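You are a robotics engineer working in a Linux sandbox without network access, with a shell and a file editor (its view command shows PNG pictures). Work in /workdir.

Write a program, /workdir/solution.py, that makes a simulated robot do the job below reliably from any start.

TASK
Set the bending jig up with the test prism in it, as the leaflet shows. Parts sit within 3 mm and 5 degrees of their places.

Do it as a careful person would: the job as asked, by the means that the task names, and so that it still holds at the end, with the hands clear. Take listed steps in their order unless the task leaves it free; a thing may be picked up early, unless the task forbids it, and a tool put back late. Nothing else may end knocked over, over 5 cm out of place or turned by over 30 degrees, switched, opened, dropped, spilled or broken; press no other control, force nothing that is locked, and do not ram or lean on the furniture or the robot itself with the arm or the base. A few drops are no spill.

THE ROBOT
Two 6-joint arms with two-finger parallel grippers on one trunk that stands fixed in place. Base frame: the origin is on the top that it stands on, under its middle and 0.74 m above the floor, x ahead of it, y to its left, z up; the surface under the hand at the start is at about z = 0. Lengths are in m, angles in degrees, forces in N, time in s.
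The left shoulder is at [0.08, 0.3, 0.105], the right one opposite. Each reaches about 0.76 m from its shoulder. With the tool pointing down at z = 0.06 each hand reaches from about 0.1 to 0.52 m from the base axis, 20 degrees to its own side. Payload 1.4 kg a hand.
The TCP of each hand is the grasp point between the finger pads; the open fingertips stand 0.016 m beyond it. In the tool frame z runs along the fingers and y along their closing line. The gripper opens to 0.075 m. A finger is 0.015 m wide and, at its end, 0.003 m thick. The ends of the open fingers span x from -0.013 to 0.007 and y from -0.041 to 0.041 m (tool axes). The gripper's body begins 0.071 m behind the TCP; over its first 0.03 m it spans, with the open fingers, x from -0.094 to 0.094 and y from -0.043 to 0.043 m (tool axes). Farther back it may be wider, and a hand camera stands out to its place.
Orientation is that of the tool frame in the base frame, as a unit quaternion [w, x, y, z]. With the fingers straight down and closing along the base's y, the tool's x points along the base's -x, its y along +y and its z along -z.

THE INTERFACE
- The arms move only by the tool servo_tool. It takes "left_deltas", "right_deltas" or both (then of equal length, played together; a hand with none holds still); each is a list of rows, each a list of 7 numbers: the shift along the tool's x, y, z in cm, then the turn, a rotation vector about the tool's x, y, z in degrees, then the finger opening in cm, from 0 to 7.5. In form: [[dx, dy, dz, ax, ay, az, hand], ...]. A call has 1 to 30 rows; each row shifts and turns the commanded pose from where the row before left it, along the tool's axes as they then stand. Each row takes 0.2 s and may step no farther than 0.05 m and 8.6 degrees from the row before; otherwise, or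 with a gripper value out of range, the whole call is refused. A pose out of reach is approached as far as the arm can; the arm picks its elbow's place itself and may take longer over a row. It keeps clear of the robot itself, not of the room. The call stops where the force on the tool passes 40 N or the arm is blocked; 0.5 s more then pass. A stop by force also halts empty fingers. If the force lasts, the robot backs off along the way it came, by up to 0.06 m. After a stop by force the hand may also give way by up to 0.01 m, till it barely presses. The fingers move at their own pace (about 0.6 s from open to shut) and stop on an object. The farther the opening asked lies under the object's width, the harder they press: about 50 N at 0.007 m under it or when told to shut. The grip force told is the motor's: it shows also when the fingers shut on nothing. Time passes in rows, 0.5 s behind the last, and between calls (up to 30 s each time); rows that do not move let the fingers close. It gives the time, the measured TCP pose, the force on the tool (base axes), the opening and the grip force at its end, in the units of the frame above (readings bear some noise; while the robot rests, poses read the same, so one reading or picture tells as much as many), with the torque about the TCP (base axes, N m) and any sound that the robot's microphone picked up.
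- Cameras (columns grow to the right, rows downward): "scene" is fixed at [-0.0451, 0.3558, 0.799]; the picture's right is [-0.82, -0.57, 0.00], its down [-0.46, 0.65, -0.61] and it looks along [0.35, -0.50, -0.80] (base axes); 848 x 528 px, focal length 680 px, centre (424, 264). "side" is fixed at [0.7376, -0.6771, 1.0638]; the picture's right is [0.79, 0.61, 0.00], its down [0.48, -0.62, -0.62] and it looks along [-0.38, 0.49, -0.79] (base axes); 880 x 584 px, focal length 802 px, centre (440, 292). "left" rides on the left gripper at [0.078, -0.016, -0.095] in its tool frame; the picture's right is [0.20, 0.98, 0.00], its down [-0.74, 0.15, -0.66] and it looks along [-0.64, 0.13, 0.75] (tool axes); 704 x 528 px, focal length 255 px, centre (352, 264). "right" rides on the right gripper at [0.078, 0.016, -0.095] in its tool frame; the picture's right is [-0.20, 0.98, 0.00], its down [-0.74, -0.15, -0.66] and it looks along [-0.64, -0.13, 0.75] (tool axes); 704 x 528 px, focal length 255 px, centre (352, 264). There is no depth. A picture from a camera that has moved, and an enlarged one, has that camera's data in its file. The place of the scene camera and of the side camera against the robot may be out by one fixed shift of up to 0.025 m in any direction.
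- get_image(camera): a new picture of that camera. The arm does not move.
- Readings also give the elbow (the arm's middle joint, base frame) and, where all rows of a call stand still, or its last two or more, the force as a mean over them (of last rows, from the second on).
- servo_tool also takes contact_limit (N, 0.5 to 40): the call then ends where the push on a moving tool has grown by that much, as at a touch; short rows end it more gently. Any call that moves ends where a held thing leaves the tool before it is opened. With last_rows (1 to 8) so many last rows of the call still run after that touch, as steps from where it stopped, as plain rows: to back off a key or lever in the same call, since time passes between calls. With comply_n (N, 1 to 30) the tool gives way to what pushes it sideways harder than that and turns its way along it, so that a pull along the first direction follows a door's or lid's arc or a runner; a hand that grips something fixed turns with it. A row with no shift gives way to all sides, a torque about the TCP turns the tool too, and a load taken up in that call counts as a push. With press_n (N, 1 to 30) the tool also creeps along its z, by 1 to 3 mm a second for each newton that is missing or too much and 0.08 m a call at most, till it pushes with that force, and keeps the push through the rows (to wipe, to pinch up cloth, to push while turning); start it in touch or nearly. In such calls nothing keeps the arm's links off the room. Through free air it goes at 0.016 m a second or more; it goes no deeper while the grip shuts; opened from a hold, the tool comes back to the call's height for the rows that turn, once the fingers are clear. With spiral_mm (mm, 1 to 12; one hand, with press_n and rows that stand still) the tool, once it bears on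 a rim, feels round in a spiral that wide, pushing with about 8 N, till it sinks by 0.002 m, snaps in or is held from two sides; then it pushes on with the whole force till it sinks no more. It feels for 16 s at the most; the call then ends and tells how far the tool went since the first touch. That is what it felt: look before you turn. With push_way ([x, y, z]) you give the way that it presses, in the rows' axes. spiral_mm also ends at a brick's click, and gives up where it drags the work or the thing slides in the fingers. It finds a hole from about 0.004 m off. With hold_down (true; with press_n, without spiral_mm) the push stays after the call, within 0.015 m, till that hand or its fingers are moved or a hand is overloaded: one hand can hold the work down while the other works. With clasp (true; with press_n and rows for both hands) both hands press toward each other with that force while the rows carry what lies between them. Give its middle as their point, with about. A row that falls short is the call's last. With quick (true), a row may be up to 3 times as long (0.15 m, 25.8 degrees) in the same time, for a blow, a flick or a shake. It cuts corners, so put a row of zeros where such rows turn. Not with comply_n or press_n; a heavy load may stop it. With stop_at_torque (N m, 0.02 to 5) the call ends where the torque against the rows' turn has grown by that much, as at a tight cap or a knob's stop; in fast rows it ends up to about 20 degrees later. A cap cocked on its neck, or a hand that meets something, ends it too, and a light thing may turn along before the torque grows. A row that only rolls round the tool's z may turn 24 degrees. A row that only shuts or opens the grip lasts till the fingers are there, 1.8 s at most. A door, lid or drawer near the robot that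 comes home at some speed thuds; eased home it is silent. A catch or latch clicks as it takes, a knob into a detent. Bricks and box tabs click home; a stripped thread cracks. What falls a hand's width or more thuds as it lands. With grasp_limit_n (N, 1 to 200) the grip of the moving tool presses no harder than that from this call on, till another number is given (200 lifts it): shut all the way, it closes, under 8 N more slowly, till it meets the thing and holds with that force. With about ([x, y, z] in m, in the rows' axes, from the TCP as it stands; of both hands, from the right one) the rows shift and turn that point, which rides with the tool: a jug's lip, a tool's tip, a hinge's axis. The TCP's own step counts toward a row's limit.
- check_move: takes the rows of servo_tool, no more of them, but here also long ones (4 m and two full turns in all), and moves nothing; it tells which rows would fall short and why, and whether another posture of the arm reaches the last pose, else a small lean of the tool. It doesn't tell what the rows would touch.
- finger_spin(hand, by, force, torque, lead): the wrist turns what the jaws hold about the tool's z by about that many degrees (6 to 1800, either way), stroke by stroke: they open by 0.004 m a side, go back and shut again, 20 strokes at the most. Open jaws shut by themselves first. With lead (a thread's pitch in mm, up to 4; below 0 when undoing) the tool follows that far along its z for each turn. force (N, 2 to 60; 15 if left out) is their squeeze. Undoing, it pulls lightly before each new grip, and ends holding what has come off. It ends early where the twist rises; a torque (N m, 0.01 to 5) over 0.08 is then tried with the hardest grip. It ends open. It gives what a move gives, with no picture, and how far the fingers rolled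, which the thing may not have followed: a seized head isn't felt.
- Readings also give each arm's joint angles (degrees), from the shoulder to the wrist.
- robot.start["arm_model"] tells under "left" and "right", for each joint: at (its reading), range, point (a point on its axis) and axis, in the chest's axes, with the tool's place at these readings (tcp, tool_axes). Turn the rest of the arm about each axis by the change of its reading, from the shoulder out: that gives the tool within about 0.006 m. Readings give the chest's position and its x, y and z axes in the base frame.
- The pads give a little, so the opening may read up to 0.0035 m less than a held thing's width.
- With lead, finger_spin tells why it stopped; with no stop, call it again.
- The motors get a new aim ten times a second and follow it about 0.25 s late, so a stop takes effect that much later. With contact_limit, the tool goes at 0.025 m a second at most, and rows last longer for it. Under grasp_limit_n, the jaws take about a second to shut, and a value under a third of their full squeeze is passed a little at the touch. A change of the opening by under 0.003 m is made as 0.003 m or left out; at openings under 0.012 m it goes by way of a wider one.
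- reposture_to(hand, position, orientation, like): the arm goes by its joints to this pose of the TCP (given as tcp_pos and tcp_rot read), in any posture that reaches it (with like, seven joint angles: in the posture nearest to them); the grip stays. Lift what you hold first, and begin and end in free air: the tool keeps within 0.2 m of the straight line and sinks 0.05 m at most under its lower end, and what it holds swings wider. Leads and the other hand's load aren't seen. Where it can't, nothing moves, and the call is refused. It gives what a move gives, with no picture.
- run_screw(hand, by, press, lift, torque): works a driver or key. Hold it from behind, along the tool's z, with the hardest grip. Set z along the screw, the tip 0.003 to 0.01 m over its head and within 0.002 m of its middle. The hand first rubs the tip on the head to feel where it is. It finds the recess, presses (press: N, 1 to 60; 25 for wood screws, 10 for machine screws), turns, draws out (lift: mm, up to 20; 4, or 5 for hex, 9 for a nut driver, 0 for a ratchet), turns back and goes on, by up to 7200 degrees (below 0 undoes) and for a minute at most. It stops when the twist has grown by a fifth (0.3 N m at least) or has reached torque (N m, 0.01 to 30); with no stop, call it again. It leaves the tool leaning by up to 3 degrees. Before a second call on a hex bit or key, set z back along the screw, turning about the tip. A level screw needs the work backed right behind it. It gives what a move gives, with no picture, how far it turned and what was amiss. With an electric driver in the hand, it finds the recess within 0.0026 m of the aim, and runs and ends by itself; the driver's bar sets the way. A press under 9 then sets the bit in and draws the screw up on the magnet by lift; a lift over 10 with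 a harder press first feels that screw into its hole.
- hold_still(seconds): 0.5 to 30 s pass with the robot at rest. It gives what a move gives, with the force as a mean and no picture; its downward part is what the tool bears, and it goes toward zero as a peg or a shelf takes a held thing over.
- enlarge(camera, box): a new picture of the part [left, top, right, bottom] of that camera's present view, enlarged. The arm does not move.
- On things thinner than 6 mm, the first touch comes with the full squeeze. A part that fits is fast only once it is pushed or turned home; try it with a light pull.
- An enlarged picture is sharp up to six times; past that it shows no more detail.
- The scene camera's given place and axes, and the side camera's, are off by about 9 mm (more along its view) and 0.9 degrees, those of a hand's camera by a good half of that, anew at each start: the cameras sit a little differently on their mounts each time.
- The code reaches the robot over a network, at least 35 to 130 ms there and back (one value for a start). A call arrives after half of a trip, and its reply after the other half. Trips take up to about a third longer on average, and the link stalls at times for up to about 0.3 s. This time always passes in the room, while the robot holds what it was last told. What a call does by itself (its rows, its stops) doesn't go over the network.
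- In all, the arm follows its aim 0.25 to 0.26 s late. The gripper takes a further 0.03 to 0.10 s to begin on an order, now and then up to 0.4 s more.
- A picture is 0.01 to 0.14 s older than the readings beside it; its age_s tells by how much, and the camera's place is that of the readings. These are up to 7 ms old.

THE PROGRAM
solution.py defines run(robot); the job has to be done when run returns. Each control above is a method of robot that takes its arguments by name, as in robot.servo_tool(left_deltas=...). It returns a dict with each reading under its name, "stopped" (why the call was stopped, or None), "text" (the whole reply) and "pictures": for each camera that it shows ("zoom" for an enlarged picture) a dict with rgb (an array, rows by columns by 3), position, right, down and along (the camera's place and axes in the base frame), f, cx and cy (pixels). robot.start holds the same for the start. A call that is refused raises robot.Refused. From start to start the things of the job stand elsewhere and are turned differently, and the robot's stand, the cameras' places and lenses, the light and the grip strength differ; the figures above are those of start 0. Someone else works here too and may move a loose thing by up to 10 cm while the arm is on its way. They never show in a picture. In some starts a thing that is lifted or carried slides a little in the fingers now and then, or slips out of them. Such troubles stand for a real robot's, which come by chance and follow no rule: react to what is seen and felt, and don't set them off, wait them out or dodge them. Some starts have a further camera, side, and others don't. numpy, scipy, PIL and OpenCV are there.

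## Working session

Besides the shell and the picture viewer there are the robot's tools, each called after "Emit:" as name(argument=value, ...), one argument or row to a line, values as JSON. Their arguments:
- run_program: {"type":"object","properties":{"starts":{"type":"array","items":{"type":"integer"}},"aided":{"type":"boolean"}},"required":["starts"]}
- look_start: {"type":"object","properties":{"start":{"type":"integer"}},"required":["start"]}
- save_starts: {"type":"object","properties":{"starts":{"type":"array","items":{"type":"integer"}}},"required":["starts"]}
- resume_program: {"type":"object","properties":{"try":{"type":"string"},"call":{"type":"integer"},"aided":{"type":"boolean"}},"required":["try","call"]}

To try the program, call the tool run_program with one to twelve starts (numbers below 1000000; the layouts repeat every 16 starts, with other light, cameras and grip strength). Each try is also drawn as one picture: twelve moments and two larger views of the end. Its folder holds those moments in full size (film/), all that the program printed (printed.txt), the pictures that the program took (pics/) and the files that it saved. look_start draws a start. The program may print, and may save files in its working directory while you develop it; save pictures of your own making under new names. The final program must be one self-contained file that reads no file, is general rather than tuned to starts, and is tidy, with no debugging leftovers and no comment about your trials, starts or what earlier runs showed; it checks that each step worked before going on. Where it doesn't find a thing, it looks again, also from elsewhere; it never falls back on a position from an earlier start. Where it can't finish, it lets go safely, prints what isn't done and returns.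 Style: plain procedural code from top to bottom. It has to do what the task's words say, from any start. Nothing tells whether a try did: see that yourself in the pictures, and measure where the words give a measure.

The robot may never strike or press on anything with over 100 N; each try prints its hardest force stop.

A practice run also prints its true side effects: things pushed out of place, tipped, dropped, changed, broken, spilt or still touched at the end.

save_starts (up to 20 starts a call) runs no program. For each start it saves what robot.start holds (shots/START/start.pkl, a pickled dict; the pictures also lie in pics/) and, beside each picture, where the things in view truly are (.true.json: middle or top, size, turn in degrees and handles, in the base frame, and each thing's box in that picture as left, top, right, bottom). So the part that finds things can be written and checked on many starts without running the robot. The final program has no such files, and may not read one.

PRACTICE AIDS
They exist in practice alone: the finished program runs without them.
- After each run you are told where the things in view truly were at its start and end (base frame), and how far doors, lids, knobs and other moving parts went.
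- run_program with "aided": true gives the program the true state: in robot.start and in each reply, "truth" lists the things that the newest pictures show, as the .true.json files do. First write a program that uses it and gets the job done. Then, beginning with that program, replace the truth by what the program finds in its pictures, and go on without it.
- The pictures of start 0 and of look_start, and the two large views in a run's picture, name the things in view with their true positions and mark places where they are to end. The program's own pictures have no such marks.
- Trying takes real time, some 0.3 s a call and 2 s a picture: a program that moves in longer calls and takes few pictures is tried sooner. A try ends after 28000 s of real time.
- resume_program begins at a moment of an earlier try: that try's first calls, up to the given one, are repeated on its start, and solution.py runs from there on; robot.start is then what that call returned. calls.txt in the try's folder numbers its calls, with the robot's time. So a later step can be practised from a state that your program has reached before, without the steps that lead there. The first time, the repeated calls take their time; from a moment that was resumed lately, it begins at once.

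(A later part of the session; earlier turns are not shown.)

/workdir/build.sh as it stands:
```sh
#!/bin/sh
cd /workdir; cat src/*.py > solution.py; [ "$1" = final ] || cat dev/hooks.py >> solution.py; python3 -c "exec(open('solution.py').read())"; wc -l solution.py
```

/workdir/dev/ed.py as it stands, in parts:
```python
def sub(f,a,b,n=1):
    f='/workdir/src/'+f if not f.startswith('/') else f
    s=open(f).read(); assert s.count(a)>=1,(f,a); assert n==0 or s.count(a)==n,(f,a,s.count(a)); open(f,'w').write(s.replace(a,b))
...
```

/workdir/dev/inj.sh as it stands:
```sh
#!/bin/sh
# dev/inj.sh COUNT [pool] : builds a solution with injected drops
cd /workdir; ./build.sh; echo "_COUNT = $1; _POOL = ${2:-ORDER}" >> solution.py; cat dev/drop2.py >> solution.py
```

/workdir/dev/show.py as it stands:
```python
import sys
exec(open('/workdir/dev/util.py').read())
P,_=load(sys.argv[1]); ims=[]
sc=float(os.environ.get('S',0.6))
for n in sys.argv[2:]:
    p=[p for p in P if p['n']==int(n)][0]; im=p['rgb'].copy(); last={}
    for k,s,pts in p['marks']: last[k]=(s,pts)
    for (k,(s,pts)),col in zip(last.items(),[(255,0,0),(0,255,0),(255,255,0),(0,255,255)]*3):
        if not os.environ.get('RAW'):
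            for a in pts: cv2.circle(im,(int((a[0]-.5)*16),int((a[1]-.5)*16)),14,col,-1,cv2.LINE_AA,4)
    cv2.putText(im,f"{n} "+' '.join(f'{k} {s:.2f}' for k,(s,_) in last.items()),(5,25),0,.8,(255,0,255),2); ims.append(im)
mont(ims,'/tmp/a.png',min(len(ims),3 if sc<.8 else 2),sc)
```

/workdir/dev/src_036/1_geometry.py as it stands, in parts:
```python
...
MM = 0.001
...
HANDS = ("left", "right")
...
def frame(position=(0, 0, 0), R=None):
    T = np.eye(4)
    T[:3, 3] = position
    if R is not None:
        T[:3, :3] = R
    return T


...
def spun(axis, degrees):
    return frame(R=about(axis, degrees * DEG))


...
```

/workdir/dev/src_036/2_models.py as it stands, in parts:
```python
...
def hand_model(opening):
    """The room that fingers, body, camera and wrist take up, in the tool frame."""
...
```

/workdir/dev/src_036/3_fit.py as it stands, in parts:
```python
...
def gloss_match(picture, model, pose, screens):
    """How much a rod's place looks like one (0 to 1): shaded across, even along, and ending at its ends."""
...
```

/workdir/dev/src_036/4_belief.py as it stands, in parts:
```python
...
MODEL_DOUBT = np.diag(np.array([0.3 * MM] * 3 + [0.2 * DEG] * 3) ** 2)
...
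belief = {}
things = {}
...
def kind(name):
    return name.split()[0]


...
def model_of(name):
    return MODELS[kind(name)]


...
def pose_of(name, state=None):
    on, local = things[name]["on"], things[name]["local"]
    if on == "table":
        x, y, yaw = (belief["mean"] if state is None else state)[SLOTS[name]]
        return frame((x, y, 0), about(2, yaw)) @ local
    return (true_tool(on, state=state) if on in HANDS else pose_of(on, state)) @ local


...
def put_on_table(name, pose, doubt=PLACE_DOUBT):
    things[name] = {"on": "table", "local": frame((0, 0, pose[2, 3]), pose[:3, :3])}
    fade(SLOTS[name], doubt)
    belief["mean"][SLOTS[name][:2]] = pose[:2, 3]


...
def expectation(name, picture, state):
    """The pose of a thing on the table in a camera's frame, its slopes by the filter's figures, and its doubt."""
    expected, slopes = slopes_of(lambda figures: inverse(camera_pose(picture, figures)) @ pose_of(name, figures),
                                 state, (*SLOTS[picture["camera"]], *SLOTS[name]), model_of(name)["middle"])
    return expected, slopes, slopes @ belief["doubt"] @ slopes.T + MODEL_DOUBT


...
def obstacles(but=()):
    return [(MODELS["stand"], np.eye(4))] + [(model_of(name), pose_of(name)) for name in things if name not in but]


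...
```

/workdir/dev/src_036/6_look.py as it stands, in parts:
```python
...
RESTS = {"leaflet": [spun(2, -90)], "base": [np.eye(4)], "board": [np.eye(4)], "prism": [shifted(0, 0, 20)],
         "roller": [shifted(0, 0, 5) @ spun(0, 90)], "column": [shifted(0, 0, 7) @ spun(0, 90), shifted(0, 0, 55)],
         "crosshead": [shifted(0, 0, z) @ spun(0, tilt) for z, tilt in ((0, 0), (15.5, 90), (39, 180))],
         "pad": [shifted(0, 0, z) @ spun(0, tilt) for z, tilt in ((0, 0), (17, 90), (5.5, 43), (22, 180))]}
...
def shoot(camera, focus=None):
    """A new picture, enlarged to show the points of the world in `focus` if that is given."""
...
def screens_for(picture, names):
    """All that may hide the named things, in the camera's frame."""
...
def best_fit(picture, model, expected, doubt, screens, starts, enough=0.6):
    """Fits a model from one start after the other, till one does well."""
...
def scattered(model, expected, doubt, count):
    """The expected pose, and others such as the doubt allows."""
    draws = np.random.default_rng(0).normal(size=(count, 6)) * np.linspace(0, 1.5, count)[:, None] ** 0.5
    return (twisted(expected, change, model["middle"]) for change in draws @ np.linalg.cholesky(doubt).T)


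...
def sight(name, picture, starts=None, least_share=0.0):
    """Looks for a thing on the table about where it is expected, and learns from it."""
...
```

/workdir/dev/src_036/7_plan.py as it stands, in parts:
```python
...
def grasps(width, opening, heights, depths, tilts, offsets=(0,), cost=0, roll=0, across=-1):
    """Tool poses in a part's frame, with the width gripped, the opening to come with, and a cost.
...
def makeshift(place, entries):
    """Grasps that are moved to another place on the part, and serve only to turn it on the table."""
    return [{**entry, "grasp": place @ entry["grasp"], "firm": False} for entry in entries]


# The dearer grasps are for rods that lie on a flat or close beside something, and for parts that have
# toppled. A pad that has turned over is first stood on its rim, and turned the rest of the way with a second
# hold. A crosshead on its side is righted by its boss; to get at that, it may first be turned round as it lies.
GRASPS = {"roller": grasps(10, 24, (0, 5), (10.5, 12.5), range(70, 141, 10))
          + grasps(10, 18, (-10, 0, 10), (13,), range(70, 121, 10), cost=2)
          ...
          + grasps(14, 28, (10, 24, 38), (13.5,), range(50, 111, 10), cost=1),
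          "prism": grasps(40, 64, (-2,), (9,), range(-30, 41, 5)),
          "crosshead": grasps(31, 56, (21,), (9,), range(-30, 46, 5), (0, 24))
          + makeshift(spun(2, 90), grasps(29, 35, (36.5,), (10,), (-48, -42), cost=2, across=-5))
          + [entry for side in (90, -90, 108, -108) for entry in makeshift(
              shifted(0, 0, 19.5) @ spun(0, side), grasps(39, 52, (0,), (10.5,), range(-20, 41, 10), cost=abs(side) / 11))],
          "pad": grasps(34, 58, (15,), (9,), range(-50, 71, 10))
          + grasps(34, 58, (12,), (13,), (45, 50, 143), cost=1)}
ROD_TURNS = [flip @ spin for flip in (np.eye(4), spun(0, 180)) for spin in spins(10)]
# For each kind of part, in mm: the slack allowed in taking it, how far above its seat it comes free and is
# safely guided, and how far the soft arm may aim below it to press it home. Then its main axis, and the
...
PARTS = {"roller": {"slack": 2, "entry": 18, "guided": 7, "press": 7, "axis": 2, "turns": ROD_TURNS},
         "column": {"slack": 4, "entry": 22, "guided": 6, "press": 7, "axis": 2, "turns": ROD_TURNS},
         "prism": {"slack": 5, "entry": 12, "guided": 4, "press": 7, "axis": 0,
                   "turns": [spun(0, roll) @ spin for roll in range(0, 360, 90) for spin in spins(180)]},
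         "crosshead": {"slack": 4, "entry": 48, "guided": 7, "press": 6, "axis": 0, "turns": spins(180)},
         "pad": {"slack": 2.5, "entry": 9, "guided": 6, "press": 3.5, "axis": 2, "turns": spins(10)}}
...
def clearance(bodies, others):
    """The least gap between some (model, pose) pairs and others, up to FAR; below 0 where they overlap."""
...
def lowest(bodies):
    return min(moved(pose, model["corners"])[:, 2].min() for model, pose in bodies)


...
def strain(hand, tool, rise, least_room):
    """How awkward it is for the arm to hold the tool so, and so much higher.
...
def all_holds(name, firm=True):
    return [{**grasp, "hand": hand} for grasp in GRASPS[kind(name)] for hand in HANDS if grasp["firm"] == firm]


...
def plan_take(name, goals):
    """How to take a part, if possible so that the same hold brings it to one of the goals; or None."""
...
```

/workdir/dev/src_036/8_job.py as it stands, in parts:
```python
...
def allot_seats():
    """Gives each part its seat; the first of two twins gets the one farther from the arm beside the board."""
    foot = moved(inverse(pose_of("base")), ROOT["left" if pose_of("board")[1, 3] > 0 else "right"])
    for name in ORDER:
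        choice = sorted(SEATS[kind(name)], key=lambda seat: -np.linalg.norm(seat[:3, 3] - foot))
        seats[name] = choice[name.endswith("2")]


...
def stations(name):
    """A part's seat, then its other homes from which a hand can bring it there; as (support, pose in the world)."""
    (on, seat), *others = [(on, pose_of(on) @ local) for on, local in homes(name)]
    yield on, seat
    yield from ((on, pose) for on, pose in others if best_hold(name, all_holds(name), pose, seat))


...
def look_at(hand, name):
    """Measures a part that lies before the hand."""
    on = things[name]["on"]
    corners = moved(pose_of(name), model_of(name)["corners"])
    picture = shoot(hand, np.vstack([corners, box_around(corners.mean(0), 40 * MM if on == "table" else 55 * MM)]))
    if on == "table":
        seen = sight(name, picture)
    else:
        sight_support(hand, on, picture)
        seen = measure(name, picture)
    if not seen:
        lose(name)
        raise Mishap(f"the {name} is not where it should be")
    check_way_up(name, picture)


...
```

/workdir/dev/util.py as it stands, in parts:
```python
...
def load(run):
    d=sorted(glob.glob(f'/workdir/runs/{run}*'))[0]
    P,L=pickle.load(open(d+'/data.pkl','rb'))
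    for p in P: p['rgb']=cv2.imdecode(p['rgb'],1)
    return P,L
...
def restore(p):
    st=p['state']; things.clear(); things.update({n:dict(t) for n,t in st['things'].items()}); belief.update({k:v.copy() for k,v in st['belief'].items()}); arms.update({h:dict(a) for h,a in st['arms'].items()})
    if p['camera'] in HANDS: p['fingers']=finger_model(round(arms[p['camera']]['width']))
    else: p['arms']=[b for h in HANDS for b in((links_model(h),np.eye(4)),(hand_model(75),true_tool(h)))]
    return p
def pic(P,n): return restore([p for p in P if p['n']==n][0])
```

```bash
cd /workdir && S=0.6 python3 dev/show.py 037_start227 101 102 104 && cp /tmp/a.png /tmp/b.png && S=0.6 python3 dev/show.py 037_start220 47 48 49 50 53 54 81 82 85; cat > /tmp/t.py <<'EOF'
exec(open('/workdir/dev/util.py').read())
P,_=load('037_start227'); p=pic(P,104); allot_seats(); n='pad'
put_on_table(n,frame((0.457,0.040,0))@spun(2,95)@RESTS['pad'][1])
pose=pose_of(n); print(pose, {k:pose_of(k)[:3,3] for k in things})
for h in all_holds(n):
  for like in PARTS[n]['turns']:
    T=pose@like@h['grasp']
    if T[2,2]<-0.3 and strain(h['hand'],T,0.04,0.02)<6:
        b=[(hand_model(h['opening']),T)]
        if lowest(b)>-0.003: print(h['hand'],round(T[2,2],2),T[:3,0],round(strain(h['hand'],T,0.04,0.02),2),round(lowest(b)/MM,1),{k:round(clearance(b,[(model_of(k),pose_of(k))])/MM) for k in things if clearance(b,[(model_of(k),pose_of(k))])<0.003})
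EOF
python3 /tmp/t.py | head -60
```

```text
[[-0.09 -0.    1.    0.46]
 [ 1.   -0.    0.09  0.04]
 [ 0.    1.    0.    0.02]
 [ 0.    0.    0.    1.  ]] {'crosshead': array([ 0.32, -0.03,  0.08]), 'leaflet': array([ 0.65, -0.14,  0.  ]), 'board': array([ 0.43, -0.36,  0.  ]), 'base': array([ 0.32, -0.04,  0.  ]), 'prism': array([ 0.32, -0.04,  0.06]), 'roller 1': array([0.3 , 0.01, 0.04]), 'roller 2': array([ 0.34, -0.08,  0.04]), 'column 2': array([ 0.27, -0.06,  0.07]), 'column 1': array([ 0.38, -0.01,  0.07]), 'pad': array([0.46, 0.04, 0.02])}
left -0.6 [-0.6  -0.05 -0.8 ] 1.79 2.9 {'crosshead': -26, 'base': -25, 'prism': -11, 'roller 1': -20, 'column 1': -11}
right -0.6 [-0.6  -0.05 -0.8 ] 1.79 2.9 {'crosshead': -26, 'base': -25, 'prism': -11, 'roller 1': -20, 'column 1': -11}
```

View /tmp/b.png

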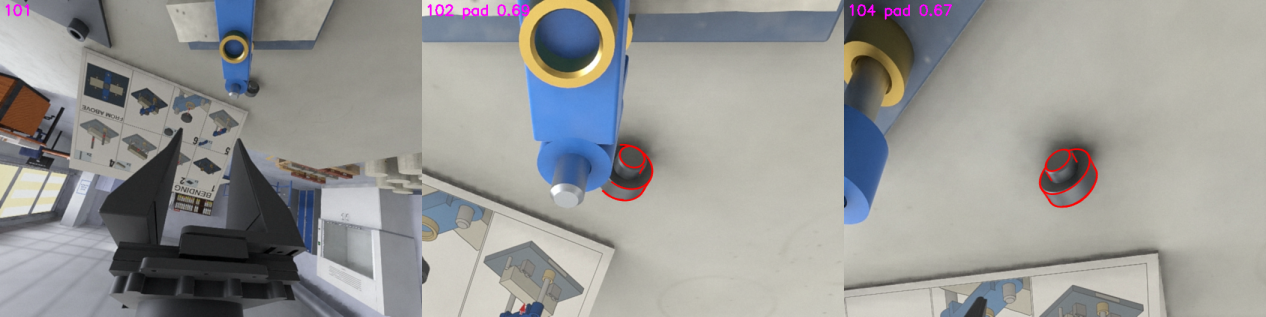

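View /tmp/a.png

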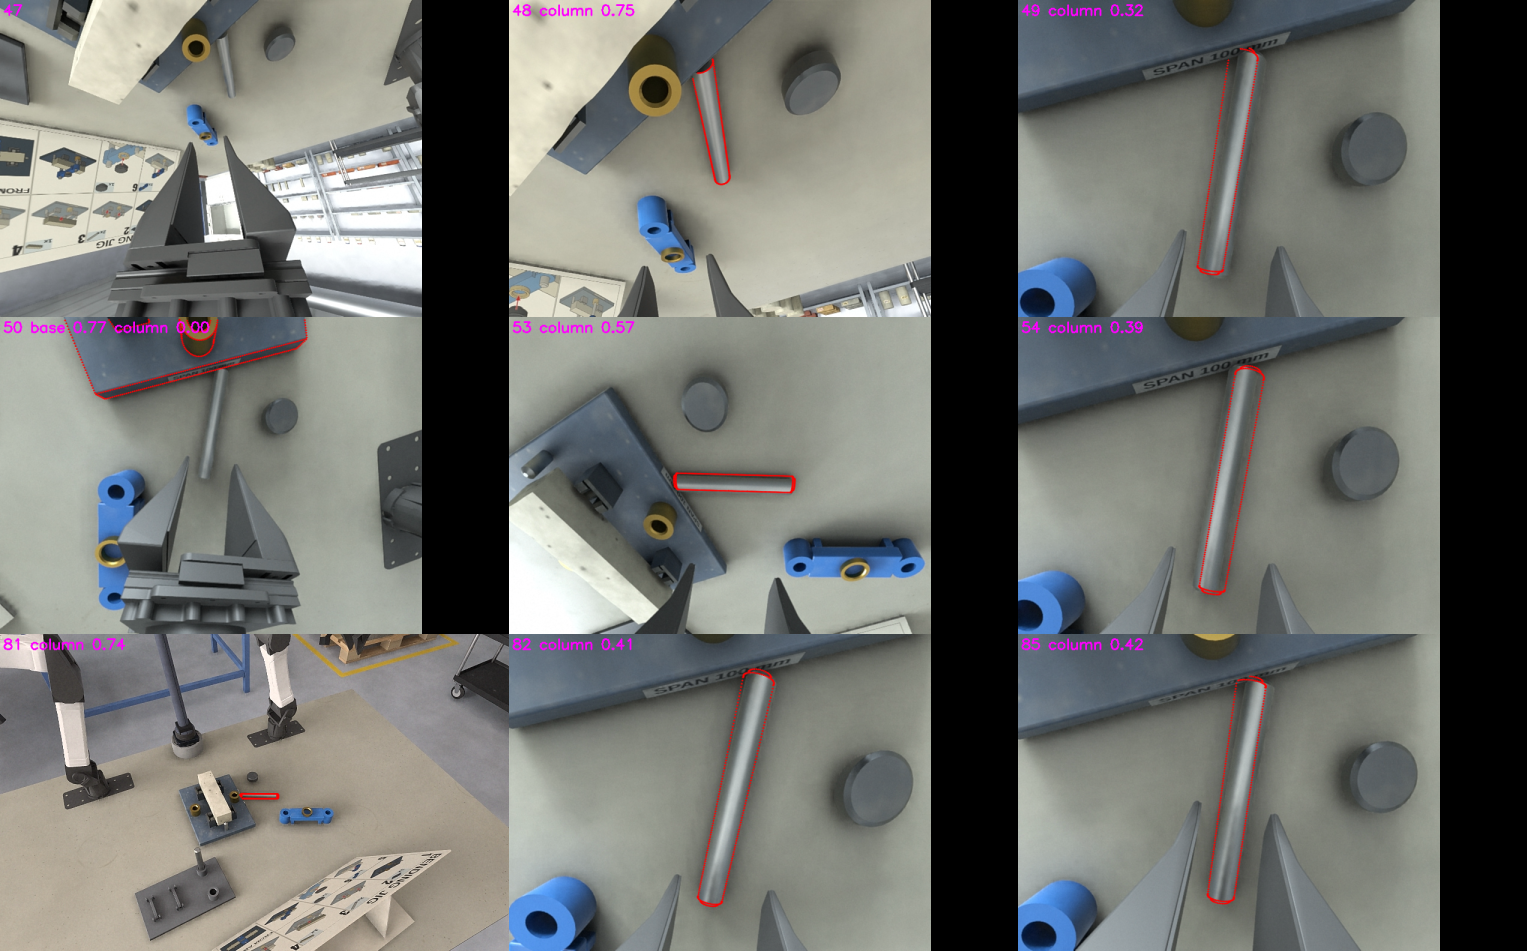

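```bash
cd /workdir && cat > /tmp/t.py <<'EOF'
exec(open('/workdir/dev/util.py').read())
P,_=load('037_start220'); n='column 1'; ims=[]
for a,b in ((49,49),(49,50),(54,54),(54,55),(82,82),(82,83),(85,85)):
    p=pic(P,a); st=dict(things[n]); q=[x for x in P if x['n']==b][0]; q['fingers']=p['fingers']
    m=model_of(n); E,_,D=expectation(n,q,belief['mean']); sc=screens_for(q,[n])
    r=best_fit(q,m,E,D+100*MODEL_DOUBT,sc,scattered(m,E,D+100*MODEL_DOUBT,12),1)
    ok=sight(n,q)
    print(a,b,q['f'],round(r['score'],2),round(gloss_match(q,m,r['pose'],sc),2),ok,pose_of(n)[:2,3]/MM)
EOF
python3 /tmp/t.py
```

```text
49 49 518.5 0.46 0.63 False [288.2 122.6]
49 50 255.3 0.48 0.7 True [289.34 121.15]
54 54 531.8 0.4 0.72 False [285.26 125.3 ]
54 55 255.3 0.6 0.78 True [285.36 124.89]
82 82 495.1 0.41 0.46 False [291.01 122.95]
82 83 255.3 0.46 0.6 False [291.01 122.95]
85 85 563.4 0.42 0.48 True [288.94 120.11]
```

```bash
cd /workdir && cat > /tmp/e.py <<'EOF'
exec(open('/workdir/dev/ed.py').read())
sub("7_plan.py", '''          + grasps(34, 58, (12,), (13,), (45, 50, 143), cost=1)}
''', '''          + grasps(34, 58, (12,), (13,), (45, 50, 143), cost=1)
          + makeshift(np.eye(4), grasps(34, 50, (14,), (9,), (-120, -105, -90, -75, 90, 105, 120), cost=6))}
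''')
sub("7_plan.py", '''# hold. A crosshead on its side is righted by its boss; to get at that, it may first be turned round as it lies.
''', '''# hold. A crosshead on its side is righted by its boss. Either may first have to be turned round as it lies.
''')
sub("8_job.py", '''        seen = sight(name, picture)
''', '''        seen = sight(name, picture) or sight(name, shoot(hand))
''')
EOF
python3 /tmp/e.py; dev/res.sh 037_start227 103
```

```text
2048 solution.py
call 306
306 716.6 s get_image
```

Emit:
resume_program(
  try="037_start227",
  call=306,
)

```text
start 227: the program ran to its end; ended at 848 s after 57 calls; force stops 0; side effects: none; picture: runs/038_start227/film.png
truly, at the start (base frame, m): bending jig base middle [0.323, -0.036, 0.026], turned -68.0 degrees; support roller middle [0.426, -0.378, 0.021], turned -102.0 degrees; guide column middle [0.408, -0.292, 0.063], turned -102.0 degrees; support roller middle [0.415, -0.432, 0.021], turned -102.0 degrees; guide column middle [0.477, -0.307, 0.063], turned -102.0 degrees; test prism middle [0.284, 0.299, 0.02], turned 31.0 degrees; crosshead middle [0.472, 0.345, 0.019], turned 119.0 degrees; pressure pad middle [0.582, 0.196, 0.011], turned 105.0 degrees; jig parts board middle [0.43, -0.358, 0.016], turned -102.0 degrees; leaflet middle [0.649, -0.137, 0.133], turned -95.0 degrees
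truly, at the end (base frame, m): bending jig base middle [0.323, -0.036, 0.026], turned -68.0 degrees; guide column middle [0.269, -0.058, 0.073], turned -57.0 degrees; guide column middle [0.377, -0.014, 0.073], turned 42.0 degrees; test prism middle [0.323, -0.035, 0.06], turned -68.0 degrees; crosshead middle [0.323, -0.035, 0.099], turned 112.0 degrees; pressure pad middle [0.324, -0.035, 0.122], turned -19.0 degrees
[]
```

```bash
cd /workdir && cat > dev/cover.py <<'EOF'
import sys,time
exec(open('/workdir/dev/util.py').read())
rng=np.random.default_rng(int(sys.argv[1])); res={}
for run in sys.argv[2:]:
    P,_=load(run)
    for n in ('roller 2','prism','column 2','crosshead','pad'):
        held=[p for p in P if p['state']['things'].get(n,{}).get('on') in HANDS]
        if not held: continue
        restore(held[0]); a=pose_of(n)[:3,3]; allot_seats(); b=pose_of('base')[:3,3]; del things[n]
        for k,rest in enumerate(RESTS[kind(n)]):
            if (n,k) in (('crosshead',2),): continue
            done=0
            while done<3:
                c=(a+rng.uniform(0,1.1)*(b-a)+rng.normal(size=3)*0.05)*[1,1,0]
                T=frame(c)@spun(2,rng.uniform(0,360))@rest
                gapm=clearance([(model_of(n),T)],obstacles([n]))
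                if gapm<0.0005: continue
                put_on_table(n,T); done+=1
                r=plan_take(n,(pose for _,pose in stations(n)))
                res.setdefault((n,k),[]).append(bool(r))
                if not r: print(run,n,k,(c[:2]/MM).round(),T[:3,0 if n in('prism','crosshead') else 2].round(1),'gap',round(gapm/MM),flush=True)
                del things[n]
print({k:f'{sum(v)}/{len(v)}' for k,v in res.items()})
EOF
(timeout 560 python3 dev/cover.py 1 037_start220 037_start221 037_start222 037_start223 037_start224 > /tmp/c1.txt 2>&1 & timeout 560 python3 dev/cover.py 2 037_start225 037_start226 037_start227 037_start228 037_start229 > /tmp/c2.txt 2>&1 & wait); cat /tmp/c1.txt /tmp/c2.txt
```

```text
037_start224 column 2 0 [ 165. -191.] [1.  0.1 0. ] gap 3
037_start224 crosshead 0 [380. -22.] [-1.  0.  0.] gap 7
{('roller 2', 0): '15/15', ('prism', 0): '15/15', ('column 2', 0): '14/15', ('column 2', 1): '15/15', ('crosshead', 0): '14/15', ('crosshead', 1): '15/15', ('pad', 0): '15/15', ('pad', 1): '15/15', ('pad', 2): '15/15', ('pad', 3): '15/15'}
037_start228 prism 0 [405. 229.] [1.  0.1 0. ] gap 3
037_start228 pad 3 [611. 132.] [-0. -0. -1.] gap 5
{('roller 2', 0): '15/15', ('prism', 0): '14/15', ('column 2', 0): '15/15', ('column 2', 1): '15/15', ('crosshead', 0): '15/15', ('crosshead', 1): '15/15', ('pad', 0): '15/15', ('pad', 1): '15/15', ('pad', 2): '15/15', ('pad', 3): '14/15'}
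```

```bash
cd /workdir && cat > /tmp/e.py <<'EOF'
exec(open('/workdir/dev/ed.py').read())
sub("7_plan.py", '''          "prism": grasps(40, 64, (-2,), (9,), range(-30, 41, 5)),
          "crosshead": grasps(31, 56, (21,), (9,), range(-30, 46, 5), (0, 24))
''', '''          "prism": grasps(40, 64, (-2,), (9,), range(-30, 41, 5))
          + grasps(40, 48, (8,), (9,), range(-20, 41, 10), cost=4),
          "crosshead": grasps(31, 56, (21,), (9,), range(-30, 46, 5), (0, 24))
          + grasps(31, 39, (24,), (10.5,), range(-20, 41, 10), (0, 24, -24), cost=4)
''')
sub("7_plan.py", '''# The dearer grasps are for rods that lie on a flat or close beside something, and for parts that have
# toppled. A pad that has turned over is first stood on its rim, and turned the rest of the way with a second
# hold. A crosshead on its side is righted by its boss. Either may first have to be turned round as it lies.
''', '''# The dearer grasps are for parts that have toppled or lie close beside something. A pad that has turned over
# is first stood on its rim, and turned the rest of the way with a second hold. A crosshead on its side is
# righted by its boss. Either may first have to be turned round as it lies.
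''')
EOF
python3 /tmp/e.py; sed -e 's/if gapm<0.0005: continue/if gapm<0.0005 or gapm>0.008: continue/' -e 's/done<3/done<(4 if k==0 else 1)/' dev/cover.py > dev/cover2.py; (timeout 570 python3 dev/cover2.py 1 037_start220 037_start221 037_start222 037_start223 037_start224 > /tmp/c1.txt 2>&1 & timeout 570 python3 dev/cover2.py 2 037_start225 037_start226 037_start227 037_start228 037_start229 > /tmp/c2.txt 2>&1 & wait); cat /tmp/c1.txt /tmp/c2.txt
```

```text
037_start220 pad 2 [238.  90.] [0.7 0.  0.7] gap 2
037_start221 roller 2 0 [ 145. -315.] [1.  0.2 0. ] gap 4
037_start221 pad 1 [116. -40.] [1. 0. 0.] gap 1
037_start222 crosshead 0 [499. 146.] [-0.2 -1.   0. ] gap 8
037_start222 pad 2 [468. 107.] [ 0.3 -0.6  0.7] gap 4
037_start224 roller 2 0 [ 122. -321.] [0. 1. 0.] gap 4
037_start224 pad 3 [228.  57.] [ 0. -0. -1.] gap 1
{('roller 2', 0): '18/20', ('prism', 0): '20/20', ('column 2', 0): '20/20', ('column 2', 1): '5/5', ('crosshead', 0): '19/20', ('crosshead', 1): '5/5', ('pad', 0): '20/20', ('pad', 1): '4/5', ('pad', 2): '3/5', ('pad', 3): '4/5'}
037_start225 column 2 0 [ 345. -109.] [-0.9 -0.5  0. ] gap 3
037_start225 pad 3 [201.  30.] [-0. -0. -1.] gap 5
037_start227 pad 0 [414.   8.] [0. 0. 1.] gap 6
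037_start227 pad 3 [191.  26.] [-0.  0. -1.] gap 2
037_start228 roller 2 0 [591.  71.] [ 0.6 -0.8  0. ] gap 1
{('roller 2', 0): '19/20', ('prism', 0): '20/20', ('column 2', 0): '19/20', ('column 2', 1): '5/5', ('crosshead', 0): '20/20', ('crosshead', 1): '5/5', ('pad', 0): '19/20', ('pad', 1): '5/5', ('pad', 2): '5/5', ('pad', 3): '3/5'}
```

```bash
cd /workdir && cat > /tmp/e.py <<'EOF'
exec(open('/workdir/dev/ed.py').read())
sub("7_plan.py", '''          + grasps(34, 58, (12,), (13,), (45, 50, 143), cost=1)
          + makeshift(np.eye(4), grasps(34, 50, (14,), (9,), (-120, -105, -90, -75, 90, 105, 120), cost=6))}
''', '''          + grasps(34, 44, (15,), (12,), range(-40, 71, 20), cost=2)
          + grasps(34, 46, (12,), (13,), (45, 50, 143), cost=1)
          + makeshift(np.eye(4), grasps(34, 46, (14,), (9,), (-120, -105, -90, -75, 90, 105, 120), cost=6))}
''')
EOF
python3 /tmp/e.py; ./build.sh final; python3 -m pyflakes solution.py 2>&1 | head; awk 'length>125' solution.py | wc -l; awk '{ if (length>m) m=length } END {print m}' solution.py; python3 - <<'EOF'
import ast,re
s=open('/workdir/solution.py').read(); t=ast.parse(s)
names=[n.name for n in t.body if isinstance(n,(ast.FunctionDef,ast.ClassDef))]
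for n in t.body:
    if isinstance(n,ast.Assign):
        for x in ast.walk(n.targets[0]):
            if isinstance(x,ast.Name): names.append(x.id)
print([n for n in names if len(re.findall(r'\b'+n+r'\b',s))<2])
# unused args
for f in ast.walk(t):
    if isinstance(f,ast.FunctionDef):
        used={x.id for x in ast.walk(f) if isinstance(x,ast.Name) and isinstance(x.ctx,ast.Load)}
        st={x.id for x in ast.walk(f) if isinstance(x,ast.Name) and isinstance(x.ctx,ast.Store)}
        u=[a.arg for a in f.args.args if a.arg not in used]+[v for v in st if v not in used and v!='_']
        if u: print(f.name,u)
EOF
grep -n -i -E "start [0-9]|trial|run [0-9]|debug|truth|open\(|pickle" solution.py
```

```text
1970 solution.py
python3.13: No module named pyflakes
5
130
[]
```

```bash
cd /workdir && cp -r src dev/src_039; dev/inj.sh 3
```

```text
2051 solution.py
```

Emit:
run_program(
  starts=[230,231,232,233,234,235,236,237,238,239],
)

```text
start 230: the program ran to its end; ended at 790 s after 305 calls; force stops 0; side effects: none; picture: runs/039_start230/film.png
truly, at the start (base frame, m): bending jig base middle [0.406, -0.002, 0.026], turned 21.0 degrees; support roller middle [0.36, -0.279, 0.021], turned -80.0 degrees; guide column middle [0.311, -0.207, 0.063], turned -80.0 degrees; support roller middle [0.37, -0.333, 0.021], turned -80.0 degrees; guide column middle [0.38, -0.194, 0.063], turned -80.0 degrees; test prism middle [0.37, 0.363, 0.02], turned 4.0 degrees; crosshead middle [0.182, 0.049, 0.019], turned -30.0 degrees; pressure pad middle [0.49, 0.21, 0.011], turned -90.0 degrees; jig parts board middle [0.356, -0.26, 0.016], turned -80.0 degrees; leaflet middle [0.676, 0.064, 0.133], turned -92.0 degrees
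truly, at the end (base frame, m): bending jig base middle [0.406, -0.002, 0.026], turned 21.0 degrees; support roller middle [0.453, 0.016, 0.035], turned -159.0 degrees; guide column middle [0.427, -0.056, 0.073], turned -95.0 degrees; support roller middle [0.36, -0.019, 0.035], turned 21.0 degrees; guide column middle [0.386, 0.052, 0.073], turned -59.0 degrees; test prism middle [0.406, -0.002, 0.06], turned -159.0 degrees; crosshead middle [0.407, -0.002, 0.099], turned 21.0 degrees; pressure pad middle [0.408, -0.002, 0.122], turned -118.0 degrees
Trying again, as injected drop of roller 1.
Trying again, as injected drop of column 2.
Trying again, as injected drop of pad.
The jig is set up.

start 231: the program ran to its end; ended at 782 s after 327 calls; force stops 0; side effects: none; picture: runs/039_start231/film.png
truly, at the start (base frame, m): bending jig base middle [0.208, -0.014, 0.026], turned 36.0 degrees; support roller middle [0.384, -0.299, 0.021], turned -84.0 degrees; guide column middle [0.342, -0.223, 0.063], turned -84.0 degrees; support roller middle [0.389, -0.354, 0.021], turned -84.0 degrees; guide column middle [0.411, -0.216, 0.063], turned -84.0 degrees; test prism middle [0.229, 0.361, 0.02], turned -5.0 degrees; crosshead middle [0.398, 0.261, 0.019], turned -42.0 degrees; pressure pad middle [0.356, 0.146, 0.011], turned 89.0 degrees; jig parts board middle [0.382, -0.279, 0.016], turned -84.0 degrees; leaflet middle [0.624, -0.059, 0.133], turned -101.0 degrees
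truly, at the end (base frame, m): bending jig base middle [0.208, -0.014, 0.026], turned 36.0 degrees; support roller middle [0.249, 0.015, 0.035], turned -144.0 degrees; guide column middle [0.243, -0.061, 0.073], turned -44.0 degrees; support roller middle [0.168, -0.043, 0.035], turned 36.0 degrees; guide column middle [0.175, 0.033, 0.073], turned -24.0 degrees; test prism middle [0.208, -0.013, 0.06], turned -144.0 degrees; crosshead middle [0.21, -0.013, 0.099], turned -144.0 degrees; pressure pad middle [0.21, -0.012, 0.122], turned 41.0 degrees
Trying again, as injected drop of roller 1.
Trying again, as the roller 1 is not where it should be.
Trying again, as injected drop of roller 2.
Trying again, as the left arm was stopped: stopped in row 12 (left hand): the held thing left the tool; the commanded pose is now the measured one.
Trying again, as injected drop of crosshead.
Trying again, as the left arm was stopped: stopped in row 12 (left hand): the held thing left the tool; the commanded pose is now the measured one.
Trying again, as the left arm was stopped: stopped in row 11 (left hand): the held thing left the tool; the commanded pose is now the measured one.
Trying again, as the left arm was stopped: stopped in row 3 (left hand): the held thing left the tool; the commanded pose is now the measured one.
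Trying again, as the left arm was stopped: stopped in row 7 (left hand): the held thing left the tool; the commanded pose is now the measured one.
The jig is set up.

start 232: the program ran to its end; ended at 669 s after 288 calls; force stops 0; side effects: none; picture: runs/039_start232/film.png
truly, at the start (base frame, m): bending jig base middle [0.45, 0.119, 0.026], turned -33.0 degrees; support roller middle [0.292, -0.227, 0.021], turned -117.0 degrees; guide column middle [0.298, -0.139, 0.063], turned -117.0 degrees; support roller middle [0.267, -0.275, 0.021], turned -117.0 degrees; guide column middle [0.36, -0.172, 0.063], turned -117.0 degrees; test prism middle [0.146, 0.152, 0.02], turned -88.0 degrees; crosshead middle [0.395, 0.298, 0.019], turned 90.0 degrees; pressure pad middle [0.577, 0.281, 0.011], turned 78.0 degrees; jig parts board middle [0.301, -0.209, 0.016], turned -117.0 degrees; leaflet middle [0.696, -0.001, 0.133], turned -89.0 degrees
truly, at the end (base frame, m): bending jig base middle [0.45, 0.119, 0.026], turned -33.0 degrees; support roller middle [0.493, 0.092, 0.035], turned -33.0 degrees; guide column middle [0.418, 0.071, 0.073], turned -105.0 degrees; support roller middle [0.409, 0.147, 0.035], turned -33.0 degrees; guide column middle [0.482, 0.168, 0.073], turned -83.0 degrees; test prism middle [0.449, 0.12, 0.06], turned -33.0 degrees; crosshead middle [0.45, 0.12, 0.099], turned 146.0 degrees; pressure pad middle [0.45, 0.12, 0.122], turned 82.0 degrees
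Trying again, as injected drop of roller 1.
Trying again, as injected drop of prism.
Trying again, as the prism is not where it should be.
The jig is set up.

start 233: the program ran to its end; ended at 674 s after 265 calls; force stops 0; side effects: none; picture: runs/039_start233/film.png
truly, at the start (base frame, m): bending jig base middle [0.325, -0.077, 0.026], turned -19.0 degrees; support roller middle [0.451, -0.417, 0.021], turned -83.0 degrees; guide column middle [0.407, -0.342, 0.063], turned -83.0 degrees; support roller middle [0.458, -0.471, 0.021], turned -83.0 degrees; guide column middle [0.476, -0.333, 0.063], turned -83.0 degrees; test prism middle [0.196, 0.155, 0.02], turned -7.0 degrees; crosshead middle [0.5, 0.16, 0.019], turned 27.0 degrees; pressure pad middle [0.314, 0.227, 0.011], turned 129.0 degrees; jig parts board middle [0.449, -0.397, 0.016], turned -83.0 degrees
truly, at the end (base frame, m): bending jig base middle [0.325, -0.077, 0.026], turned -19.0 degrees; support roller middle [0.373, -0.093, 0.035], turned -19.0 degrees; guide column middle [0.306, -0.132, 0.073], turned -36.0 degrees; support roller middle [0.278, -0.061, 0.035], turned 162.0 degrees; guide column middle [0.344, -0.022, 0.073], turned 3.0 degrees; test prism middle [0.324, -0.077, 0.06], turned -18.0 degrees; crosshead middle [0.325, -0.077, 0.099], turned -19.0 degrees; pressure pad middle [0.325, -0.076, 0.122], turned 86.0 degrees
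Trying again, as injected drop of roller 2.
Trying again, as the roller 2 is not where it should be.
Trying again, as injected drop of column 1.
Trying again, as injected drop of pad.
The jig is set up.

start 234: the program ran to its end; ended at 2898 s after 691 calls; force stops 0; side effects: none; picture: runs/039_start234/film.png
truly, at the start (base frame, m): bending jig base middle [0.398, -0.096, 0.026], turned 4.0 degrees; support roller middle [0.465, -0.376, 0.021], turned -65.0 degrees; guide column middle [0.4, -0.316, 0.063], turned -68.0 degrees; support roller middle [0.488, -0.426, 0.021], turned -65.0 degrees; guide column middle [0.463, -0.289, 0.063], turned -65.0 degrees; test prism middle [0.234, 0.153, 0.02], turned -141.0 degrees; crosshead middle [0.432, 0.108, 0.019], turned -88.0 degrees; pressure pad middle [0.569, 0.319, 0.011], turned 170.0 degrees; jig parts board middle [0.457, -0.358, 0.016], turned -65.0 degrees; leaflet middle [0.73, -0.08, 0.133], turned -90.0 degrees
truly, at the end (base frame, m): bending jig base middle [0.398, -0.096, 0.026], turned 4.0 degrees; guide column middle [0.4, -0.319, 0.063], turned -68.0 degrees; guide column middle [0.408, -0.066, 0.073], turned -28.0 degrees; test prism middle [0.398, -0.096, 0.06], turned -176.0 degrees; crosshead middle [0.432, 0.108, 0.019], turned -88.0 degrees; pressure pad middle [0.569, 0.319, 0.011], turned 170.0 degrees
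Trying again, as injected drop of column 1.
Trying again, as the column 1 is not in the fingers.
Trying again, as the column 1 is not where it should be.
Trying again, as the column 1 can't be found.
Trying again, as no hand can take the column 1 where it seems to lie.
Trying again, as no hand can take the column 1 where it seems to lie.
Trying again, as the column 1 is not where it should be.
Trying again, as the column 1 is not where it should be.
Trying again, as no hand can take the column 1 where it seems to lie.
Trying again, as the column 1 is not where it should be.
Trying again, as the column 1 is not where it should be.
Trying again, as the column 1 is not where it should be.
Trying again, as the column 1 can't be found.
Trying again, as the column 1 is not where it should be.
Trying again, as the column 1 is not where it should be.
Trying again, as the column 1 is not in the fingers.
Trying again, as the column 1 is not in the fingers.
Traceback (most recent call last):
  File "solution.py", line 2047, in run
    _run(_Robot(robot))
    ~~~~^^^^^^^^^^^^^^^
  File "solution.py", line 1963, in run
    give_up(name)
    ~~~~~~~^^^^^^
  File "solution.py", line 1944, in give_up
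    if not persist(name, put, is_down, 6):
           ~~~~~~~^^^^^^^^^^^^^^^^^^^^^^^
  File "solution.py", line 1930, in persist
    step(name)
    ~~~~^^^^^^
  File "solution.py", line 1898, in put
    hand, tries = things[name]["on"], things[name]["tries"]
                  ~~~~~~^^^^^^
KeyError: 'column 1'

start 235: the program ran to its end; ended at 764 s after 329 calls; force stops 0; side effects: none; picture: runs/039_start235/film.png
truly, at the start (base frame, m): bending jig base middle [0.256, 0.097, 0.026], turned 124.0 degrees; support roller middle [0.333, -0.238, 0.021], turned -114.0 degrees; guide column middle [0.334, -0.15, 0.063], turned -114.0 degrees; support roller middle [0.31, -0.288, 0.021], turned -114.0 degrees; guide column middle [0.398, -0.179, 0.063], turned -114.0 degrees; test prism middle [0.317, 0.41, 0.02], turned 109.0 degrees; crosshead middle [0.498, 0.473, 0.019], turned -136.0 degrees; pressure pad middle [0.451, 0.351, 0.011], turned 108.0 degrees; jig parts board middle [0.341, -0.219, 0.016], turned -114.0 degrees; leaflet middle [0.724, 0.005, 0.133], turned -91.0 degrees
truly, at the end (base frame, m): bending jig base middle [0.256, 0.097, 0.026], turned 123.0 degrees; support roller middle [0.228, 0.139, 0.035], turned -57.0 degrees; guide column middle [0.208, 0.066, 0.073], turned 158.0 degrees; support roller middle [0.284, 0.056, 0.035], turned -57.0 degrees; guide column middle [0.305, 0.13, 0.073], turned -67.0 degrees; test prism middle [0.256, 0.097, 0.06], turned -57.0 degrees; crosshead middle [0.257, 0.099, 0.099], turned -56.0 degrees; pressure pad middle [0.258, 0.099, 0.122], turned -2.0 degrees
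Trying again, as injected drop of roller 2.
Trying again, as injected drop of column 2.
Trying again, as the column 2 is not where it should be.
Trying again, as the column 2 is not where it should be.
Trying again, as there is no free way for the right arm.
Trying again, as the column 2 does not go home.
Trying again, as injected drop of pad.
The jig is set up.

start 236: the program ran to its end; ended at 679 s after 280 calls; force stops 0; side effects: none; picture: runs/039_start236/film.png
truly, at the start (base frame, m): bending jig base middle [0.277, -0.011, 0.026], turned 178.0 degrees; support roller middle [0.485, -0.192, 0.021], turned -87.0 degrees; guide column middle [0.447, -0.114, 0.063], turned -87.0 degrees; support roller middle [0.488, -0.247, 0.021], turned -87.0 degrees; guide column middle [0.517, -0.111, 0.063], turned -87.0 degrees; test prism middle [0.207, 0.24, 0.02], turned 141.0 degrees; crosshead middle [0.416, 0.203, 0.019], turned -25.0 degrees; pressure pad middle [0.219, 0.132, 0.011], turned 162.0 degrees; jig parts board middle [0.485, -0.172, 0.016], turned -87.0 degrees; leaflet middle [0.698, 0.061, 0.133], turned -83.0 degrees
truly, at the end (base frame, m): bending jig base middle [0.277, -0.011, 0.026], turned 178.0 degrees; support roller middle [0.327, -0.012, 0.035], turned -2.0 degrees; guide column middle [0.275, -0.069, 0.073], turned -57.0 degrees; support roller middle [0.227, -0.008, 0.035], turned -2.0 degrees; guide column middle [0.279, 0.047, 0.073], turned -148.0 degrees; test prism middle [0.278, -0.011, 0.06], turned 178.0 degrees; crosshead middle [0.277, -0.011, 0.099], turned 178.0 degrees; pressure pad middle [0.277, -0.01, 0.122], turned 144.0 degrees
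Trying again, as injected drop of prism.
Trying again, as injected drop of column 1.
Trying again, as the column 1 is not where it should be.
Trying again, as injected drop of column 2.
The jig is set up.

start 237: the program ran to its end; ended at 603 s after 240 calls; force stops 0; side effects: none; picture: runs/039_start237/film.png
truly, at the start (base frame, m): bending jig base middle [0.215, 0.036, 0.026], turned -19.0 degrees; support roller middle [0.265, -0.259, 0.021], turned -105.0 degrees; guide column middle [0.252, -0.173, 0.063], turned -105.0 degrees; support roller middle [0.251, -0.312, 0.021], turned -105.0 degrees; guide column middle [0.32, -0.191, 0.063], turned -105.0 degrees; test prism middle [0.426, 0.283, 0.02], turned -179.0 degrees; crosshead middle [0.386, 0.051, 0.019], turned 167.0 degrees; pressure pad middle [0.462, 0.095, 0.011], turned 167.0 degrees; jig parts board middle [0.27, -0.24, 0.016], turned -105.0 degrees; leaflet middle [0.662, 0.115, 0.133], turned -79.0 degrees
truly, at the end (base frame, m): bending jig base middle [0.215, 0.036, 0.026], turned -19.0 degrees; support roller middle [0.262, 0.02, 0.035], turned -19.0 degrees; guide column middle [0.196, -0.018, 0.073], turned -69.0 degrees; support roller middle [0.168, 0.054, 0.035], turned -19.0 degrees; guide column middle [0.234, 0.091, 0.073], turned -59.0 degrees; test prism middle [0.214, 0.037, 0.06], turned 161.0 degrees; crosshead middle [0.215, 0.037, 0.099], turned 161.0 degrees; pressure pad middle [0.215, 0.038, 0.122], turned 7.0 degrees; jig parts board middle [0.27, -0.24, 0.016], turned -105.0 degrees
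Trying again, as injected drop of prism.
Trying again, as injected drop of pad.
The jig is set up.

start 238: the program ran to its end; ended at 653 s after 265 calls; force stops 0; side effects: none; picture: runs/039_start238/film.png
truly, at the start (base frame, m): bending jig base middle [0.357, 0.037, 0.026], turned -130.0 degrees; support roller middle [0.35, -0.299, 0.021], turned -75.0 degrees; guide column middle [0.296, -0.231, 0.063], turned -75.0 degrees; support roller middle [0.364, -0.352, 0.021], turned -75.0 degrees; guide column middle [0.364, -0.213, 0.063], turned -75.0 degrees; test prism middle [0.349, 0.329, 0.02], turned 109.0 degrees; crosshead middle [0.536, 0.075, 0.019], turned -179.0 degrees; pressure pad middle [0.555, 0.282, 0.011], turned 122.0 degrees; jig parts board middle [0.345, -0.28, 0.016], turned -75.0 degrees; leaflet middle [0.711, 0.083, 0.133], turned -86.0 degrees
truly, at the end (base frame, m): bending jig base middle [0.357, 0.037, 0.026], turned -130.0 degrees; support roller middle [0.39, 0.075, 0.035], turned -130.0 degrees; guide column middle [0.313, 0.075, 0.073], turned 65.0 degrees; support roller middle [0.326, -0.001, 0.035], turned -130.0 degrees; guide column middle [0.401, 0.0, 0.073], turned -50.0 degrees; test prism middle [0.358, 0.037, 0.06], turned -130.0 degrees; crosshead middle [0.357, 0.038, 0.099], turned -131.0 degrees; pressure pad middle [0.358, 0.038, 0.122], turned 90.0 degrees
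Trying again, as injected drop of roller 1.
Trying again, as injected drop of prism.
Trying again, as injected drop of column 2.
The jig is set up.

start 239: the program ran to its end; ended at 1144 s after 432 calls; force stops 0; side effects: none; picture: runs/039_start239/film.png
truly, at the start (base frame, m): bending jig base middle [0.252, 0.073, 0.026], turned 136.0 degrees; support roller middle [0.319, -0.216, 0.021], turned -105.0 degrees; guide column middle [0.306, -0.13, 0.063], turned -105.0 degrees; support roller middle [0.306, -0.269, 0.021], turned -105.0 degrees; guide column middle [0.373, -0.147, 0.063], turned -105.0 degrees; test prism middle [0.436, 0.133, 0.02], turned 101.0 degrees; crosshead middle [0.448, 0.294, 0.019], turned -113.0 degrees; pressure pad middle [0.363, 0.468, 0.011], turned -11.0 degrees; jig parts board middle [0.324, -0.196, 0.016], turned -105.0 degrees; leaflet middle [0.695, 0.182, 0.133], turned -81.0 degrees
truly, at the end (base frame, m): bending jig base middle [0.252, 0.073, 0.026], turned 136.0 degrees; support roller middle [0.216, 0.108, 0.035], turned -44.0 degrees; guide column middle [0.212, 0.031, 0.073], turned 110.0 degrees; support roller middle [0.287, 0.038, 0.035], turned -44.0 degrees; guide column middle [0.292, 0.115, 0.073], turned -64.0 degrees; test prism middle [0.252, 0.074, 0.06], turned 136.0 degrees; crosshead middle [0.252, 0.073, 0.099], turned 136.0 degrees; pressure pad middle [0.252, 0.072, 0.122], turned -99.0 degrees
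Trying again, as injected drop of roller 2.
Trying again, as the roller 2 is not where it should be.
Trying again, as injected drop of column 2.
Trying again, as the column 2 is not where it should be.
Trying again, as the left arm was stopped: stopped in row 9 (left hand): the held thing left the tool; the commanded pose is now the measured one.
Trying again, as the column 2 is not where it should be.
Trying again, as injected drop of crosshead.
Trying again, as the left arm was stopped: stopped in row 13 (left hand): the held thing left the tool; the commanded pose is now the measured one.
Trying again, as the left arm was stopped: stopped in row 7 (left hand): the held thing left the tool; the commanded pose is now the measured one.
Trying again, as the crosshead has slid in the fingers.
The jig is set up.
```

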